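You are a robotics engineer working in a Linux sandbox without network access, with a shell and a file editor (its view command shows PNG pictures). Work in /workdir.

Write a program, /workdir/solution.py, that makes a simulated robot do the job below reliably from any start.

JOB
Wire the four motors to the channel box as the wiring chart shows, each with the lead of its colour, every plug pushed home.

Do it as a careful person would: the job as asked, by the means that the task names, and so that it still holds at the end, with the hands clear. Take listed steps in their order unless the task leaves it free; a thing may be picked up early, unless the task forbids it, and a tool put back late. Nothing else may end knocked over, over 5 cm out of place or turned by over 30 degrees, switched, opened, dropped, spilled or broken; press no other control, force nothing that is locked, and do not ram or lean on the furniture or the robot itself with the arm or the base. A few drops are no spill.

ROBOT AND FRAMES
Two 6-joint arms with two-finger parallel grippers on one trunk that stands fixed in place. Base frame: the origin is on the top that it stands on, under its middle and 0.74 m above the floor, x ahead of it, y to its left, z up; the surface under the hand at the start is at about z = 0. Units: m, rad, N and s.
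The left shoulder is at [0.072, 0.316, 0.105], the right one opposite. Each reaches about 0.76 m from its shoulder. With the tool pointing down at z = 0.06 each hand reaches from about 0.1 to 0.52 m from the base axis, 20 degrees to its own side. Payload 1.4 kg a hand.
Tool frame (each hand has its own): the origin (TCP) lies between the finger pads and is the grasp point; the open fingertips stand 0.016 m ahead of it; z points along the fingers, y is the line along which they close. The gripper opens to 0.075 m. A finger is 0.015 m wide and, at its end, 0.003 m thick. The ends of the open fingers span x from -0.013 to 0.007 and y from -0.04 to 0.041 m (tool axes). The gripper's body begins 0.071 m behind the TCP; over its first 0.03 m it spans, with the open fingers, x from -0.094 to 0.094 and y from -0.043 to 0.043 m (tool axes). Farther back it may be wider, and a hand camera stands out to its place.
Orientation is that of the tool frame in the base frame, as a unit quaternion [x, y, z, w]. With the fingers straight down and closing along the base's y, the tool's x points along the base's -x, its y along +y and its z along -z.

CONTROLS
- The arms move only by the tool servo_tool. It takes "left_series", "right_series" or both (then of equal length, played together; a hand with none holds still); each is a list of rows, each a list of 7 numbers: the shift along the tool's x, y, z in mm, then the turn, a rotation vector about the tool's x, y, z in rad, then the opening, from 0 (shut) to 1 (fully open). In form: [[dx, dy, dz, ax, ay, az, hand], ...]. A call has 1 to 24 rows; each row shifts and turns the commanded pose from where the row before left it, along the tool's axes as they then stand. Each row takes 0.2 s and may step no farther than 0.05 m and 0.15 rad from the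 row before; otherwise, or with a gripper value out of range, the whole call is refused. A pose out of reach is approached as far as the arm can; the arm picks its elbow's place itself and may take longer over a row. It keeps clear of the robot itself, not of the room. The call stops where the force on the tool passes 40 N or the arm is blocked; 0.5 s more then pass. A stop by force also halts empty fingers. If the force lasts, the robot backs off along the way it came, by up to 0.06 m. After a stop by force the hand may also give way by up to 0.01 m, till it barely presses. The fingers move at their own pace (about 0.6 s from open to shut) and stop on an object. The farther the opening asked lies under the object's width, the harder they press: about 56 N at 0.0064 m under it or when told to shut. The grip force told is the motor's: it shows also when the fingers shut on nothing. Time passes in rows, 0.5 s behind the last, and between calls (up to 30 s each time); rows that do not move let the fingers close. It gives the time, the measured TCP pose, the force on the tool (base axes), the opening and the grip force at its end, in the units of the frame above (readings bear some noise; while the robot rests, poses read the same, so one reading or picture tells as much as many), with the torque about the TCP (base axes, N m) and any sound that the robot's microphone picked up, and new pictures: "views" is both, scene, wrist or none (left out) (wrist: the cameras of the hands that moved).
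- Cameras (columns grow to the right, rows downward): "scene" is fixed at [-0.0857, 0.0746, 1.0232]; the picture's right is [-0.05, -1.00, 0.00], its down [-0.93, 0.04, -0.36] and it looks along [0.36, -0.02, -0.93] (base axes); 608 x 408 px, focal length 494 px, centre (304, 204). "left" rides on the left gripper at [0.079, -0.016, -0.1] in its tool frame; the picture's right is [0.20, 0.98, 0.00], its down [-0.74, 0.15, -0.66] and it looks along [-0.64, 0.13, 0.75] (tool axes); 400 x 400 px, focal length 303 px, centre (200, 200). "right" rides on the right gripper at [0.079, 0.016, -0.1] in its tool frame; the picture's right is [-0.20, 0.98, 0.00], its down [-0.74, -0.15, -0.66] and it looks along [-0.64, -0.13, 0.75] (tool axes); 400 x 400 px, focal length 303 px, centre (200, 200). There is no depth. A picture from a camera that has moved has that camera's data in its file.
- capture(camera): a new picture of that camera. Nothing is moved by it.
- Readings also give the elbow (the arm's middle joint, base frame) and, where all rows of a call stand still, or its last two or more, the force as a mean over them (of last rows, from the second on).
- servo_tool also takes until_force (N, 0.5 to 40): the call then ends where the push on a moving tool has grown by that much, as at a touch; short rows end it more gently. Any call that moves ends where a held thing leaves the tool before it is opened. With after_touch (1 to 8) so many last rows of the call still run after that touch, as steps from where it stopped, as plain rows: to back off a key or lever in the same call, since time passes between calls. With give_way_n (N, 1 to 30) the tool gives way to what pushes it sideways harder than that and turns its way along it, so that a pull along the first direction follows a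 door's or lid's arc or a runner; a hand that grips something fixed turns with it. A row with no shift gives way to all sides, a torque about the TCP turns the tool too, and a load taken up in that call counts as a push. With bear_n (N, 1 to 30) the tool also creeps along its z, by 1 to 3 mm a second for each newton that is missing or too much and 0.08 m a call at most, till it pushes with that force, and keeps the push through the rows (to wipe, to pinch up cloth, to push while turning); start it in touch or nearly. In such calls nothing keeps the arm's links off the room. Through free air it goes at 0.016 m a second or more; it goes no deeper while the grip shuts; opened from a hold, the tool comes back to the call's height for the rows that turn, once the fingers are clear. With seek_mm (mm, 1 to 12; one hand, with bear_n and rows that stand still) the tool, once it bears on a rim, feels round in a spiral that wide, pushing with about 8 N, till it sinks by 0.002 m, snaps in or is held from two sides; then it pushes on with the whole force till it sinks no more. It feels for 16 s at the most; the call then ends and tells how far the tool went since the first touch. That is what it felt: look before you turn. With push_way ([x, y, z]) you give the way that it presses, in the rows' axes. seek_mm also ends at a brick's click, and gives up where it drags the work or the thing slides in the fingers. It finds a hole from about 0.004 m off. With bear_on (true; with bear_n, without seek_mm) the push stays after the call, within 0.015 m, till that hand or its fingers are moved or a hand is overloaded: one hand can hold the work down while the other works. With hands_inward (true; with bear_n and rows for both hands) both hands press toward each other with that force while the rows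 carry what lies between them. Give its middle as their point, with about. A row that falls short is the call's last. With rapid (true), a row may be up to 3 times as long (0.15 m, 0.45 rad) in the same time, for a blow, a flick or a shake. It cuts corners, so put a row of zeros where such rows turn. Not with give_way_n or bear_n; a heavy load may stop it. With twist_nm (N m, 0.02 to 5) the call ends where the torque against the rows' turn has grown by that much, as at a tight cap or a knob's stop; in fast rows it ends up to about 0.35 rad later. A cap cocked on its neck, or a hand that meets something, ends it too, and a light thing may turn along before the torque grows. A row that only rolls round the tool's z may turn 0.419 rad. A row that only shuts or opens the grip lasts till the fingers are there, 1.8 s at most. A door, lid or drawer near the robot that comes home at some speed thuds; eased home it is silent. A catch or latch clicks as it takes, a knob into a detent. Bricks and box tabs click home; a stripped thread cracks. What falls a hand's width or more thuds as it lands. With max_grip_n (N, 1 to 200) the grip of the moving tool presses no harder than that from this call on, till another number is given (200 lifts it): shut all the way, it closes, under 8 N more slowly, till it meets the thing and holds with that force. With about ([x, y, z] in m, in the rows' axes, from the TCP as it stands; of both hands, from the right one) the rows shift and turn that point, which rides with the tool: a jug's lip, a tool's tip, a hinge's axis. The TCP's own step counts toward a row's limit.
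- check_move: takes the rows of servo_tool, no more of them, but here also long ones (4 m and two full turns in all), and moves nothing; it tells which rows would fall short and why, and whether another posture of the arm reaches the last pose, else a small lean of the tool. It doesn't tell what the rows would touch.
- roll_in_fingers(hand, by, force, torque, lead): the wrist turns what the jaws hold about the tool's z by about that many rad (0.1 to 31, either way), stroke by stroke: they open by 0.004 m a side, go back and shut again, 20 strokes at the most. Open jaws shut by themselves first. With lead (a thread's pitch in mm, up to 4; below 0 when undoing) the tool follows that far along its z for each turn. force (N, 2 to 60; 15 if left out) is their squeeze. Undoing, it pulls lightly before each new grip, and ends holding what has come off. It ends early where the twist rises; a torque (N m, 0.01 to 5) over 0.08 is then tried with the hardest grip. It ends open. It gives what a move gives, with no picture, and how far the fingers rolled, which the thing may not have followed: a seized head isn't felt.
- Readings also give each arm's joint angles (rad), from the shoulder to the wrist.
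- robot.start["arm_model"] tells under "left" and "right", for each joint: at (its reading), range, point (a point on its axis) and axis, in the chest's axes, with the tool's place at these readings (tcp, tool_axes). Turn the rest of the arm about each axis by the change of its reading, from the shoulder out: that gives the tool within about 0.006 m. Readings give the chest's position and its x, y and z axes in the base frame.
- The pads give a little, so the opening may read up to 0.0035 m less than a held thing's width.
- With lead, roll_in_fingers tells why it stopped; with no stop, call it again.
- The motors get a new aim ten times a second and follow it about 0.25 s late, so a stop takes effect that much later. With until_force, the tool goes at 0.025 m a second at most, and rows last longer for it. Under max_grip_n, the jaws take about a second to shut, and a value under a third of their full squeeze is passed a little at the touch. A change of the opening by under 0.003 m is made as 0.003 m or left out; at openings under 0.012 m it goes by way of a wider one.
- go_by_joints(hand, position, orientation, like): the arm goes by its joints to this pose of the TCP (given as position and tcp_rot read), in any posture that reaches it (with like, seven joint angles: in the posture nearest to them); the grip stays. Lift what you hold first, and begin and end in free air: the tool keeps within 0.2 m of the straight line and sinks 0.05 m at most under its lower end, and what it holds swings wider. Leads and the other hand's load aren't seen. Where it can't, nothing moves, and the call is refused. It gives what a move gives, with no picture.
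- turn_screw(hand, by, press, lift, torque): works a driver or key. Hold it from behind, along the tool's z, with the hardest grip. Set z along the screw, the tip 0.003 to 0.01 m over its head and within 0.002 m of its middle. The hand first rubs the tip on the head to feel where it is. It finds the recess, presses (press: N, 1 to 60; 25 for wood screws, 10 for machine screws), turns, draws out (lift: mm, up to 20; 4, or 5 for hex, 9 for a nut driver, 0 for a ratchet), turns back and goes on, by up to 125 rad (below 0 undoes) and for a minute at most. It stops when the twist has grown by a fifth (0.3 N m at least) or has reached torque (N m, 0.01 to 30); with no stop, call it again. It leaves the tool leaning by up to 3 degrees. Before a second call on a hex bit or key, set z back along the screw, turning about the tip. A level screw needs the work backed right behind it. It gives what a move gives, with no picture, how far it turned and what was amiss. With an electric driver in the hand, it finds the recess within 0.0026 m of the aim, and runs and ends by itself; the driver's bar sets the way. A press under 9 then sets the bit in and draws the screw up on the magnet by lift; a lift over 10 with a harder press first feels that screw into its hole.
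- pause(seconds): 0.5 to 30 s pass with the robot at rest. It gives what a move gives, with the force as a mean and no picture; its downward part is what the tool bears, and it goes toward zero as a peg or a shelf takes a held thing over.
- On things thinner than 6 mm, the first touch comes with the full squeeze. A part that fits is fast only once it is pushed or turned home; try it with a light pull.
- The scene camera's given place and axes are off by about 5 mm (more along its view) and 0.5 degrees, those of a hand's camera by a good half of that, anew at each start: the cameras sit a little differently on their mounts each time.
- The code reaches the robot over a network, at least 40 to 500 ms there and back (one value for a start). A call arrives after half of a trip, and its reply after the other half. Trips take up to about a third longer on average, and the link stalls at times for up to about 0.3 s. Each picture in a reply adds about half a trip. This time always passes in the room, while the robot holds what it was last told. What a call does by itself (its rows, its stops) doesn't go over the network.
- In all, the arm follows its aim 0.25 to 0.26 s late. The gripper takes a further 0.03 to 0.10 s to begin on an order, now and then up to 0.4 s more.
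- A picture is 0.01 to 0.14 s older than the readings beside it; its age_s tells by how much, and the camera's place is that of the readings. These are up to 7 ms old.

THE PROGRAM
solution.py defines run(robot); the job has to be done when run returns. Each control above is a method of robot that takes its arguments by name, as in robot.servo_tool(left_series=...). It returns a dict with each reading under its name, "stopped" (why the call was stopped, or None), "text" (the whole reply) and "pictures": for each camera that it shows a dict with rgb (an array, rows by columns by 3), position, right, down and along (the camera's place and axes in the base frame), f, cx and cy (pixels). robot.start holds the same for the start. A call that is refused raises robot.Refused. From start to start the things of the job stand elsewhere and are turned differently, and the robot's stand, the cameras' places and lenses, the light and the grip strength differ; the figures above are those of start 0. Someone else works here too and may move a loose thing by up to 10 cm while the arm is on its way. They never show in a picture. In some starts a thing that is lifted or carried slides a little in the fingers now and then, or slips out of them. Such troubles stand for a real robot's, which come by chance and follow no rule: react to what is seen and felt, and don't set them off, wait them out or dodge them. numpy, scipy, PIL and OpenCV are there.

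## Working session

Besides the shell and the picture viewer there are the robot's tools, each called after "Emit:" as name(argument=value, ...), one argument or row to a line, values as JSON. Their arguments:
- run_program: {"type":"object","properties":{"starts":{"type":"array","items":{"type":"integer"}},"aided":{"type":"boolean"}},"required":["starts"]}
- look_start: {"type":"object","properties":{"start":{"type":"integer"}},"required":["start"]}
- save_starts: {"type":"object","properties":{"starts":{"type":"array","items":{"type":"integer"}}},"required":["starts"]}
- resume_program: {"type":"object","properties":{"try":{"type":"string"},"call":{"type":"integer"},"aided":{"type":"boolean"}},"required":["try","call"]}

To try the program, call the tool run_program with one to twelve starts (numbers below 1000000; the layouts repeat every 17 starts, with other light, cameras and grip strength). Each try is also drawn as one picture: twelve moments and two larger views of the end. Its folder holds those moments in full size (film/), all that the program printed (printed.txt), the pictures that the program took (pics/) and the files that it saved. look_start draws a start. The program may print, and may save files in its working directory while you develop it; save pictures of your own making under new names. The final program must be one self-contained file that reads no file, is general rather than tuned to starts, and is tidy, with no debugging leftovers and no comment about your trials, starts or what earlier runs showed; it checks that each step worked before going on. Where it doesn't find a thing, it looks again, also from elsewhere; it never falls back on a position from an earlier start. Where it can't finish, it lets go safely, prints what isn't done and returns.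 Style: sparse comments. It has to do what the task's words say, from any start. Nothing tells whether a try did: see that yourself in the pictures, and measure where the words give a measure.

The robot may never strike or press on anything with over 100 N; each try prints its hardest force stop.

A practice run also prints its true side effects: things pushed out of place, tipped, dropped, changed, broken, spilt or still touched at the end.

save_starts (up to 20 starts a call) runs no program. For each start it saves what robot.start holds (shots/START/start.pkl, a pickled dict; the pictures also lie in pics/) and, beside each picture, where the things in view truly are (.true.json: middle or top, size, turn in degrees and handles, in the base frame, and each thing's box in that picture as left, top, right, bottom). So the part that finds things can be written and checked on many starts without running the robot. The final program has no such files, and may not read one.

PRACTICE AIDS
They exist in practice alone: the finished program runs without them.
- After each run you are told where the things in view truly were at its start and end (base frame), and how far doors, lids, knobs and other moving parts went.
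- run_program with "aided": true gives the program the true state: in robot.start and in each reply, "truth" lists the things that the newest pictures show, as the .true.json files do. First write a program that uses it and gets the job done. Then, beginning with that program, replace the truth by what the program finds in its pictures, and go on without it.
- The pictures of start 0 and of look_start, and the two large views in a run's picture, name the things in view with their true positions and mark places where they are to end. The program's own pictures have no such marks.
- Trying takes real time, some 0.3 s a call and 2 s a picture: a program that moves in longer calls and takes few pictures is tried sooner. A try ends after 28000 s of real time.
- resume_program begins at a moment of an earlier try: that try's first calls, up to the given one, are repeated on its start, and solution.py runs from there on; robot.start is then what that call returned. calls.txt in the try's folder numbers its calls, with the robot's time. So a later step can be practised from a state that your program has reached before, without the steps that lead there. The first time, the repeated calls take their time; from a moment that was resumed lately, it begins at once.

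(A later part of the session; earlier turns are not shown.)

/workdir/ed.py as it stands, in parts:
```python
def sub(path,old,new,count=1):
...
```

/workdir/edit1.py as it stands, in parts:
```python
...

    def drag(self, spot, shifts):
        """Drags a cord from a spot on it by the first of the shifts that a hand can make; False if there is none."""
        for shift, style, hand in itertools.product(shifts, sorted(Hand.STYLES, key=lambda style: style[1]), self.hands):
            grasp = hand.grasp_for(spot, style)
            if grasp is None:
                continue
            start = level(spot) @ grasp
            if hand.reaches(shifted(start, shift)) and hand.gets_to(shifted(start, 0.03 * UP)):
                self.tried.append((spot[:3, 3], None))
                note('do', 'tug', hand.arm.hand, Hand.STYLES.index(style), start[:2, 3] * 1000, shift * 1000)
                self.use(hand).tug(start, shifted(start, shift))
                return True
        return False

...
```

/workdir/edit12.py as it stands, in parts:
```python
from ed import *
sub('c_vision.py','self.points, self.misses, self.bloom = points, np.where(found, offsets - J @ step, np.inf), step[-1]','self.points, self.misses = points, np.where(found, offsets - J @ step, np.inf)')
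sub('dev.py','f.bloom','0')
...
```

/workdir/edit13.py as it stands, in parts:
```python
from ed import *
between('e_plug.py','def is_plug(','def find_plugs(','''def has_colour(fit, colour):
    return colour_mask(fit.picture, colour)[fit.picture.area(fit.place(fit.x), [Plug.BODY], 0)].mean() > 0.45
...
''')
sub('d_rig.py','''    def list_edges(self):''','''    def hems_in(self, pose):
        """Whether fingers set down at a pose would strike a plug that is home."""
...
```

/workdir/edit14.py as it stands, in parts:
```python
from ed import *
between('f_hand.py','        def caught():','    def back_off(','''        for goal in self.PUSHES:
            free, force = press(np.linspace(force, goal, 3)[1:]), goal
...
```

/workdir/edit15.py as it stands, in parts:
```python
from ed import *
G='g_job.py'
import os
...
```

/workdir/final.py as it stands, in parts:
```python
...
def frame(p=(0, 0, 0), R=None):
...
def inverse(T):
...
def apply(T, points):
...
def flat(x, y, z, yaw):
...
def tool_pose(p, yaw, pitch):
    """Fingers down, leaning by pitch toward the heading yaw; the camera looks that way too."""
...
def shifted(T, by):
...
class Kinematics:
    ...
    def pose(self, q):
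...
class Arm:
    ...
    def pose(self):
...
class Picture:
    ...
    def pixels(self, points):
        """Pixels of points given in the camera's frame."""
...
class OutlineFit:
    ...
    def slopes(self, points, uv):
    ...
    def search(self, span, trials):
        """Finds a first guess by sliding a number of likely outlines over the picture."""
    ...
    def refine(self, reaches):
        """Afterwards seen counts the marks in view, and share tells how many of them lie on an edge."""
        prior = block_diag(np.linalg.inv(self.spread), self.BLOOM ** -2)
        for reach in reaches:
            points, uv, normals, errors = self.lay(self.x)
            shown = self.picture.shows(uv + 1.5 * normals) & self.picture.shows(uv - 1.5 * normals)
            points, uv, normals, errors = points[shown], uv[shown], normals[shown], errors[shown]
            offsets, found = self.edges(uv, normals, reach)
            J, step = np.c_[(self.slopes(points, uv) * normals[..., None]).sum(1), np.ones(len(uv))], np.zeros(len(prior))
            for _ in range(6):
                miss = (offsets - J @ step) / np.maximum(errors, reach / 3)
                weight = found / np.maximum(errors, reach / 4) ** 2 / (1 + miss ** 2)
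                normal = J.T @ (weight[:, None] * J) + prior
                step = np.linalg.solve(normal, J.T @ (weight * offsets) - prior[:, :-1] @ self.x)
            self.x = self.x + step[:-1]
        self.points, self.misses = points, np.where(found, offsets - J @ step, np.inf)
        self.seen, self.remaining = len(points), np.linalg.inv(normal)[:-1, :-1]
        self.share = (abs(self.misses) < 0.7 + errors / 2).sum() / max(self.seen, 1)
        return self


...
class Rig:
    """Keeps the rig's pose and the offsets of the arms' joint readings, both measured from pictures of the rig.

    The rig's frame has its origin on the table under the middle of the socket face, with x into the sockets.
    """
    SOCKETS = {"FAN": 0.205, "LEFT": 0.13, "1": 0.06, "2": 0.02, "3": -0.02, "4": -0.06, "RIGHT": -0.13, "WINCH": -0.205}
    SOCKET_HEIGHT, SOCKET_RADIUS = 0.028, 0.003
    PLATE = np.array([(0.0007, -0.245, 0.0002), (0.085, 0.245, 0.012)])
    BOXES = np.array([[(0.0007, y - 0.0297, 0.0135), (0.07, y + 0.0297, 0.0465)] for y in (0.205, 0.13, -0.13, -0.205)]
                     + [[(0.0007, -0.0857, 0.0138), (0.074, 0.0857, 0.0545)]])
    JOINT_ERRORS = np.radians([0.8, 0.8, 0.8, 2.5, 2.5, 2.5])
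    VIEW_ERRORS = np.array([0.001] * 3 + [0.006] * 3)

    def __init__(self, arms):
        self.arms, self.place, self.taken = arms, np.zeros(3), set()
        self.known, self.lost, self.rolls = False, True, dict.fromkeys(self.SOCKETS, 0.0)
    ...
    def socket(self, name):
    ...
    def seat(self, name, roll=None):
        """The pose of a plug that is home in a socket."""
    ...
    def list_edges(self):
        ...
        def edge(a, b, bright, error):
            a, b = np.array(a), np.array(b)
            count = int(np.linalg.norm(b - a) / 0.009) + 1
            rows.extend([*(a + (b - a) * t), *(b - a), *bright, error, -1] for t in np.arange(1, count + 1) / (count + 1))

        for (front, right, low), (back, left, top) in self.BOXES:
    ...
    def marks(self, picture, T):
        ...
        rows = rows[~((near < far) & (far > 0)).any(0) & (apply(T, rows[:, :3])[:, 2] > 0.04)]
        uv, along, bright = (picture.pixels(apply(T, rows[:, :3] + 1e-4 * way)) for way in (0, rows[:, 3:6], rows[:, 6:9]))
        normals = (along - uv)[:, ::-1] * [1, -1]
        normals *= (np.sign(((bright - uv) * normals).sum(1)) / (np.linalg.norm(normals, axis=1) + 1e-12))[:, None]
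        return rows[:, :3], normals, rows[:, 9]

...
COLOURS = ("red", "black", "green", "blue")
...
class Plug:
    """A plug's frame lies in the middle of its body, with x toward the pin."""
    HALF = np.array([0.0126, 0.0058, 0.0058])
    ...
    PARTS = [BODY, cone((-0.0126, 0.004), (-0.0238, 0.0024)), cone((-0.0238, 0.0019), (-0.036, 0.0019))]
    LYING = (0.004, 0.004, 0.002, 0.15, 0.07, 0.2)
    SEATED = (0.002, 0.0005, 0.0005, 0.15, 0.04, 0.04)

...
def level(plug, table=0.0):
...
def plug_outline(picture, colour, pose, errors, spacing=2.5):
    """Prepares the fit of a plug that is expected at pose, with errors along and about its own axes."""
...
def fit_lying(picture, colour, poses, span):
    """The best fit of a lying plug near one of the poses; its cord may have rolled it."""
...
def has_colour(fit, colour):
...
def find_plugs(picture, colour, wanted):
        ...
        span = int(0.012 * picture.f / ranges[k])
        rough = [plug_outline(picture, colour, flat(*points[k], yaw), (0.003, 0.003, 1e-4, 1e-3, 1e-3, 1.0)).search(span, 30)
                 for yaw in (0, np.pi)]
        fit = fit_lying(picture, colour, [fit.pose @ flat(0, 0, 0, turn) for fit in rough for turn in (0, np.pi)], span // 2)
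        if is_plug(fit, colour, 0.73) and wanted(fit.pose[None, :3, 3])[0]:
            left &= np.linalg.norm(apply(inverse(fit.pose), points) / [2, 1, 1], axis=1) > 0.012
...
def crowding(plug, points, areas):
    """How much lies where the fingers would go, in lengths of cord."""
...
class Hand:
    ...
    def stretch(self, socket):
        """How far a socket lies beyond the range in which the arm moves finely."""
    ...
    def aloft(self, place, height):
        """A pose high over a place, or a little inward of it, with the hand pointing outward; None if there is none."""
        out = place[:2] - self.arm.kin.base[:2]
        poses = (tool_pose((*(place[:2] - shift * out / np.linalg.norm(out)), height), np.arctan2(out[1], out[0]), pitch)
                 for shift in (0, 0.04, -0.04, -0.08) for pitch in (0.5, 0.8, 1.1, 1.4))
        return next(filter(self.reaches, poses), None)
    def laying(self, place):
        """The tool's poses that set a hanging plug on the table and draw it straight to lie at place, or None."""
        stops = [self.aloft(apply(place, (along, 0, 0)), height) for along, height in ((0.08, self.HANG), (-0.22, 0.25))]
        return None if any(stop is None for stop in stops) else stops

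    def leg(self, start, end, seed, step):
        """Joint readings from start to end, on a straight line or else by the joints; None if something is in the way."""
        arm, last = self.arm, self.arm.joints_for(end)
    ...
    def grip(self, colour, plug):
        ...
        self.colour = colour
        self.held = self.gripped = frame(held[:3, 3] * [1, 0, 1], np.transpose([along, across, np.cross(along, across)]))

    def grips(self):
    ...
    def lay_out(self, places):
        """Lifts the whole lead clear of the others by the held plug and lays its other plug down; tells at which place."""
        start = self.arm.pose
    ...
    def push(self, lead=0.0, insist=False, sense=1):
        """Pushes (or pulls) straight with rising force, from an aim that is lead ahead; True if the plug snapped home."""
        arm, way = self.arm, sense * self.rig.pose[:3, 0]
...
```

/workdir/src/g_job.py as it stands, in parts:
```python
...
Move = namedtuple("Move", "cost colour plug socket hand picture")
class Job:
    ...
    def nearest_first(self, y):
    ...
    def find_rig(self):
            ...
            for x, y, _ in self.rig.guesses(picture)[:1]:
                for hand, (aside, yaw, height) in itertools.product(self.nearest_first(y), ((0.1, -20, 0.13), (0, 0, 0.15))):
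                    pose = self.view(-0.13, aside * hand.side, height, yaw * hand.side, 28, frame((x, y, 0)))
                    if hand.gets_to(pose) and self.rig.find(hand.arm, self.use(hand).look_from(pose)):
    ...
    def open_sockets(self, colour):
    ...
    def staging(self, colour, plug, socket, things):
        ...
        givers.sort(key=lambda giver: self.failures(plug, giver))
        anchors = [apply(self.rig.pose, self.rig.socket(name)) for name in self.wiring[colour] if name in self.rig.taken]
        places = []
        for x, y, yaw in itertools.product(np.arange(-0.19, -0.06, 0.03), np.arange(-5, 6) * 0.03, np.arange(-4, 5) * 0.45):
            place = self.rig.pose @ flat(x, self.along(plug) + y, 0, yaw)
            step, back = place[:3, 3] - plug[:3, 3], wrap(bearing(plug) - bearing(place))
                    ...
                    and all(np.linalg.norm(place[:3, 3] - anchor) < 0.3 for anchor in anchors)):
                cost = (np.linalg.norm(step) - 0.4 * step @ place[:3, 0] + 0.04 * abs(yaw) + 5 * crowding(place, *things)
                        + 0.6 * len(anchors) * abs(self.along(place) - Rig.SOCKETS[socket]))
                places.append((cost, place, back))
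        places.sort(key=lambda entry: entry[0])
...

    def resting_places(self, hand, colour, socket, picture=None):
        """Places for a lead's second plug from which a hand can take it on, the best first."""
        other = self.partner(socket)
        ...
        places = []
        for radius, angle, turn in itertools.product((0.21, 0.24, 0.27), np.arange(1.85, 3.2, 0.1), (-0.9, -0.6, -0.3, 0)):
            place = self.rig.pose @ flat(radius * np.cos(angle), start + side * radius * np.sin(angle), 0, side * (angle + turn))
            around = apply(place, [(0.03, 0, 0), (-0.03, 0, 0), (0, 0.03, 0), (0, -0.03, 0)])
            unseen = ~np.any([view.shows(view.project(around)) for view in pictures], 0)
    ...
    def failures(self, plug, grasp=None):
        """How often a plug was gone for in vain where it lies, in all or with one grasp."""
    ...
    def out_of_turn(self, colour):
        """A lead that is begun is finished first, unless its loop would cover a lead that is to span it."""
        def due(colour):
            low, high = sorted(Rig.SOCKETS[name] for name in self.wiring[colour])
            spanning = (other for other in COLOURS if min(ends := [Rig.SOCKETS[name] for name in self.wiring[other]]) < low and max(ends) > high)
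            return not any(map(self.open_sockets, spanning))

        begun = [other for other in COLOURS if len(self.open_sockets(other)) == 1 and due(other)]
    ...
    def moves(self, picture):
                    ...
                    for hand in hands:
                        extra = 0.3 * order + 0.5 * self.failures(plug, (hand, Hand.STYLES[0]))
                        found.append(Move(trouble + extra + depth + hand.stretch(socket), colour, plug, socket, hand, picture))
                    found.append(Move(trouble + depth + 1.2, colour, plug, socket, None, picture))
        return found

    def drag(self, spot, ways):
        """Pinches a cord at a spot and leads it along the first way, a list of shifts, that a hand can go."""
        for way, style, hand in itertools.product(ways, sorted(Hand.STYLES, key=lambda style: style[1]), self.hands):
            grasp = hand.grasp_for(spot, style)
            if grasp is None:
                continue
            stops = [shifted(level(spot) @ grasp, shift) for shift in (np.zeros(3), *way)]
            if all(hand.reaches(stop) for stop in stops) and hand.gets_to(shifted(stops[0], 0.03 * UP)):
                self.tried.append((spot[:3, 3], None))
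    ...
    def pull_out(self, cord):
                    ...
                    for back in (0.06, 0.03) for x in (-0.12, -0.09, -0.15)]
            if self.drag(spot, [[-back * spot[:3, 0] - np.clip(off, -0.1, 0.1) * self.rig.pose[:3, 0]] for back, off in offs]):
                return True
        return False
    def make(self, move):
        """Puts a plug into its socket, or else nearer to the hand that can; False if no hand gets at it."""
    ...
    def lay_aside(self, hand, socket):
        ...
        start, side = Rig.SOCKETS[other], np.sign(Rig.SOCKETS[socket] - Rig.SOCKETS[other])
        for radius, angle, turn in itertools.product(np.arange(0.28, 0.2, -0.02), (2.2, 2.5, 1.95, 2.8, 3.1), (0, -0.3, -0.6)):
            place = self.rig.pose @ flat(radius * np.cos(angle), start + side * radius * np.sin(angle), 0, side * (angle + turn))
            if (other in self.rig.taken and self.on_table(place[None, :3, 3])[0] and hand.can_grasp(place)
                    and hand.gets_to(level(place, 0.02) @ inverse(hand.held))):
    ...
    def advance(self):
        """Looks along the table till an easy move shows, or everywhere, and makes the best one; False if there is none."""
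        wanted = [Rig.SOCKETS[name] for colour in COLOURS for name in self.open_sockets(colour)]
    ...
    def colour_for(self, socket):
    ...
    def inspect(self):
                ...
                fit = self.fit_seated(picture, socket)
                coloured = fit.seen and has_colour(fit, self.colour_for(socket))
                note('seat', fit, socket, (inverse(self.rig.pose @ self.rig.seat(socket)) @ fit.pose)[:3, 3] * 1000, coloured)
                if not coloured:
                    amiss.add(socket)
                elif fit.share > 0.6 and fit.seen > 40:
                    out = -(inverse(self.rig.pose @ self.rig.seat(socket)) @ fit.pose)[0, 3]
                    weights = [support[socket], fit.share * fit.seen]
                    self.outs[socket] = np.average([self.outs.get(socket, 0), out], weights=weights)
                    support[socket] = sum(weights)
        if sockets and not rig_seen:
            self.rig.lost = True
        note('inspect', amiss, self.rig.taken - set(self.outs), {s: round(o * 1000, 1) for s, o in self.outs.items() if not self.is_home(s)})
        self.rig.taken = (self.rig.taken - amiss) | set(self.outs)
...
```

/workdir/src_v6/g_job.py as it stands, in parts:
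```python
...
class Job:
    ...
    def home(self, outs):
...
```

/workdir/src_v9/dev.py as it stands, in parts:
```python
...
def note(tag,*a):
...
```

```bash
cd /workdir && cat > edit16.py <<'EOF'
from ed import *
G='g_job.py'; H='f_hand.py'; E='e_plug.py'; D='d_rig.py'; C='c_vision.py'
sub(G,'''                coloured = fit.seen and has_colour(fit, self.colour_for(socket))
                note('seat', fit, socket, (inverse(self.rig.pose @ self.rig.seat(socket)) @ fit.pose)[:3, 3] * 1000, coloured)
                if not coloured:
                    amiss.add(socket)
                elif fit.share > 0.6 and fit.seen > 40:
''','''                note('seat', fit, socket, (inverse(self.rig.pose @ self.rig.seat(socket)) @ fit.pose)[:3, 3] * 1000)
                if fit.share > 0.6 and fit.seen > 40:
''')
sub(G,'''                    support[socket] = sum(weights)
''','''                    support[socket] = sum(weights)
                elif not (fit.seen and has_colour(fit, self.colour_for(socket))):
                    amiss.add(socket)
''')
sub(C,'''            J, step = np.c_[(self.slopes(points, uv) * normals[..., None]).sum(1), np.ones(len(uv))], np.zeros(len(prior))
''','''            J = np.c_[(self.slopes(points, uv) * normals[..., None]).sum(1), np.ones(len(uv))]
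            step = np.zeros(len(prior))
''')
sub(D,'''    SOCKETS = {"FAN": 0.205, "LEFT": 0.13, "1": 0.06, "2": 0.02, "3": -0.02, "4": -0.06, "RIGHT": -0.13, "WINCH": -0.205}
''','''    SOCKETS = {"FAN": 0.205, "LEFT": 0.13, "1": 0.06, "2": 0.02,
               "3": -0.02, "4": -0.06, "RIGHT": -0.13, "WINCH": -0.205}
''')
sub(D,'''            rows.extend([*(a + (b - a) * t), *(b - a), *bright, error, -1] for t in np.arange(1, count + 1) / (count + 1))
''','''            for t in np.arange(1, count + 1) / (count + 1):
                rows.append([*(a + (b - a) * t), *(b - a), *bright, error, -1])
''')
sub(D,'''        uv, along, bright = (picture.pixels(apply(T, rows[:, :3] + 1e-4 * way)) for way in (0, rows[:, 3:6], rows[:, 6:9]))
''','''        uv, along, bright = (picture.pixels(apply(T, rows[:, :3] + 1e-4 * way))
                             for way in (0, rows[:, 3:6], rows[:, 6:9]))
''')
sub(E,'''        rough = [plug_outline(picture, colour, flat(*points[k], yaw), (0.003, 0.003, 1e-4, 1e-3, 1e-3, 1.0)).search(span, 30)
                 for yaw in (0, np.pi)]
        fit = fit_lying(picture, colour, [fit.pose @ flat(0, 0, 0, turn) for fit in rough for turn in (0, np.pi)], span // 2)
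''','''        rough = [plug_outline(picture, colour, flat(*points[k], yaw), Plug.ROUGH).search(span, 30) for yaw in (0, np.pi)]
        poses = [fit.pose @ flat(0, 0, 0, turn) for fit in rough for turn in (0, np.pi)]
        fit = fit_lying(picture, colour, poses, span // 2)
''')
sub(E,'''        rough = [plug_outline(picture, colour, flat(*points[k], yaw), Plug.ROUGH).search(span, 30) for yaw in (0, np.pi)]
''','''        rough = [plug_outline(picture, colour, flat(*points[k], yaw), Plug.ROUGH).search(span, 30)
                 for yaw in (0, np.pi)]
''')
sub(E,'''    LYING = (0.004''','''    # Likely errors of a plug's pose, along and about its own axes.
    ROUGH = (0.003, 0.003, 1e-4, 1e-3, 1e-3, 1.0)
    LYING = (0.004''')
sub(H,'''        poses = (tool_pose((*(place[:2] - shift * out / np.linalg.norm(out)), height), np.arctan2(out[1], out[0]), pitch)
''','''        yaw = np.arctan2(out[1], out[0])
        poses = (tool_pose((*(place[:2] - shift * out / np.linalg.norm(out)), height), yaw, pitch)
''')
sub(H,'''        stops = [self.aloft(apply(place, (along, 0, 0)), height) for along, height in ((0.08, self.HANG), (-0.22, 0.25))]
''','''        stops = [self.aloft(apply(place, (0.08, 0, 0)), self.HANG), self.aloft(apply(place, (-0.22, 0, 0)), 0.25)]
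''')
sub(H,'"""Joint readings from start to end, on a straight line or else by the joints; None if something is in the way."""','"""Joint readings from start to end, on a straight line or else by the joints; None if neither way is free."""')
sub(H,'''        self.held = self.gripped = frame(held[:3, 3] * [1, 0, 1], np.transpose([along, across, np.cross(along, across)]))
''','''        axes = np.transpose([along, across, np.cross(along, across)])
        self.held = self.gripped = frame(held[:3, 3] * [1, 0, 1], axes)
''')
sub(H,'"""Lifts the whole lead clear of the others by the held plug and lays its other plug down; tells at which place."""','"""Lifts the whole lead clear of the others by the held plug and lays its other plug down; tells where."""')
sub(H,'"""Pushes (or pulls) straight with rising force, from an aim that is lead ahead; True if the plug snapped home."""','"""Pushes (or pulls) straight with rising force, from an aim that is lead ahead; True if the plug snaps in."""')
sub(G,'''                for hand, (aside, yaw, height) in itertools.product(self.nearest_first(y), ((0.1, -20, 0.13), (0, 0, 0.15))):
''','''                views = ((0.1, -20, 0.13), (0, 0, 0.15))
                for hand, (aside, yaw, height) in itertools.product(self.nearest_first(y), views):
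''')
sub(G,'''        anchors = [apply(self.rig.pose, self.rig.socket(name)) for name in self.wiring[colour] if name in self.rig.taken]
        places = []
        for x, y, yaw in itertools.product(np.arange(-0.19, -0.06, 0.03), np.arange(-5, 6) * 0.03, np.arange(-4, 5) * 0.45):
''','''        anchors = [apply(self.rig.pose, self.rig.socket(name)) for name in self.rig.taken & set(self.wiring[colour])]
        places, steps = [], np.arange(-5, 6)
        for x, y, yaw in itertools.product(np.arange(-0.19, -0.06, 0.03), steps * 0.03, steps[1:-1] * 0.45):
''')
sub(G,'''                cost = (np.linalg.norm(step) - 0.4 * step @ place[:3, 0] + 0.04 * abs(yaw) + 5 * crowding(place, *things)
''','''                cost = (np.linalg.norm(step) - 0.4 * step @ place[:3, 0] + 0.04 * abs(yaw)
                        + 5 * crowding(place, *things)
''')
sub(G,'''    def resting_places(self, hand, colour, socket, picture=None):
''','''    def fanned(self, start, side, radius, angle, turn):
        """A place on the table, at a radius and an angle to one side from a point of the socket face."""
        x, y = radius * np.cos(angle), start + side * radius * np.sin(angle)
        return self.rig.pose @ flat(x, y, 0, side * (angle + turn))

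    def resting_places(self, hand, colour, socket, picture=None):
''')
sub(G,'''        for radius, angle, turn in itertools.product((0.21, 0.24, 0.27), np.arange(1.85, 3.2, 0.1), (-0.9, -0.6, -0.3, 0)):
            place = self.rig.pose @ flat(radius * np.cos(angle), start + side * radius * np.sin(angle), 0, side * (angle + turn))
''','''        fan = itertools.product((0.21, 0.24, 0.27), np.arange(1.85, 3.2, 0.1), (-0.9, -0.6, -0.3, 0))
        for radius, angle, turn in fan:
            place = self.fanned(start, side, radius, angle, turn)
''')
sub(G,'''        for radius, angle, turn in itertools.product(np.arange(0.28, 0.2, -0.02), (2.2, 2.5, 1.95, 2.8, 3.1), (0, -0.3, -0.6)):
            place = self.rig.pose @ flat(radius * np.cos(angle), start + side * radius * np.sin(angle), 0, side * (angle + turn))
''','''        fan = itertools.product(np.arange(0.28, 0.2, -0.02), (2.2, 2.5, 1.95, 2.8, 3.1), (0, -0.3, -0.6))
        for radius, angle, turn in fan:
            place = self.fanned(start, side, radius, angle, turn)
''')
sub(G,'''        def due(colour):
            low, high = sorted(Rig.SOCKETS[name] for name in self.wiring[colour])
            spanning = (other for other in COLOURS if min(ends := [Rig.SOCKETS[name] for name in self.wiring[other]]) < low and max(ends) > high)
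            return not any(map(self.open_sockets, spanning))
''','''        spans = {other: sorted(Rig.SOCKETS[name] for name in self.wiring[other]) for other in COLOURS}

        def due(colour):
            low, high = spans[colour]
            return not any(self.open_sockets(other) for other, (a, b) in spans.items() if a < low and b > high)
''')
sub(G,'''                        extra = 0.3 * order + 0.5 * self.failures(plug, (hand, Hand.STYLES[0]))
                        found.append(Move(trouble + extra + depth + hand.stretch(socket), colour, plug, socket, hand, picture))
''','''                        extra = 0.3 * order + 0.5 * self.failures(plug, (hand, Hand.STYLES[0])) + hand.stretch(socket)
                        found.append(Move(trouble + depth + extra, colour, plug, socket, hand, picture))
''')
sub(G,'''            if self.drag(spot, [[-back * spot[:3, 0] - np.clip(off, -0.1, 0.1) * self.rig.pose[:3, 0]] for back, off in offs]):
''','''            shifts = [-back * spot[:3, 0] - np.clip(off, -0.1, 0.1) * self.rig.pose[:3, 0] for back, off in offs]
            if self.drag(spot, shifts):
''')
sub(G,'''    def drag(self, spot, ways):
        """Pinches a cord at a spot and leads it along the first way, a list of shifts, that a hand can go."""
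        for way, style, hand in itertools.product(ways, sorted(Hand.STYLES, key=lambda style: style[1]), self.hands):
''','''    def drag(self, spot, shifts):
        """Pinches a cord at a spot and moves it by the first of the shifts that a hand can make."""
        styles = sorted(Hand.STYLES, key=lambda style: style[1])
        for shift, style, hand in itertools.product(shifts, styles, self.hands):
''')
sub(G,'''            stops = [shifted(level(spot) @ grasp, shift) for shift in (np.zeros(3), *way)]
''','''            stops = [level(spot) @ grasp, shifted(level(spot) @ grasp, shift)]
''')
sub(G,'"""Looks along the table till an easy move shows, or everywhere, and makes the best one; False if there is none."""','"""Looks along the table till an easy move shows, or everywhere, and makes the best one; False if none does."""')
EOF
python edit16.py && sh fin.sh final.py; awk 'length>120{print FNR": "length": "$0}' final.py; python names.py final.py; cat fin.sh mk.sh; grep -n "#" final.py
```

```text
undefined set()
unused defs []
unused attrs []
unknown attrs set()
long lines 0
cat src/[a-h]_*.py | grep -vE "^\s*note\(" > ${1:-final.py}
cat src/[a-h]_*.py src/dev.py > solution.py; python -c "import ast;ast.parse(open('solution.py').read())"
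70:# ---------------------------------------------------------------- arms
243:# ---------------------------------------------------------------- pictures and outlines
461:# ---------------------------------------------------------------- the rig
607:# ---------------------------------------------------------------- plugs and the chart
623:    # Likely errors of a plug's pose, along and about its own axes.
753:# ---------------------------------------------------------------- what a hand does
762:    # Turn, pitch and most twist of the hand on a plug. Only the first suits a socket; the others lay a plug elsewhere.
769:    # Points of the left hand, each with the distance that the robot keeps between it and the arm's own upright axis.
970:                # A finger stands on a neighbouring plug: sweep that aside.
995:            # A cord beside the plug was caught too: grip above it.
1219:# ---------------------------------------------------------------- the job
1341:        # The cord turns a released plug most of the way back.
```

```bash
cd /workdir && sh fin.sh solution.py && python -c "import solution" && grep -c "note(" solution.py; wc -l solution.py; md5sum solution.py; cp -r src src_v10
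```

```text
0
1630 solution.py
0571eb8c6eead216cf26795701018bf1  solution.py
```

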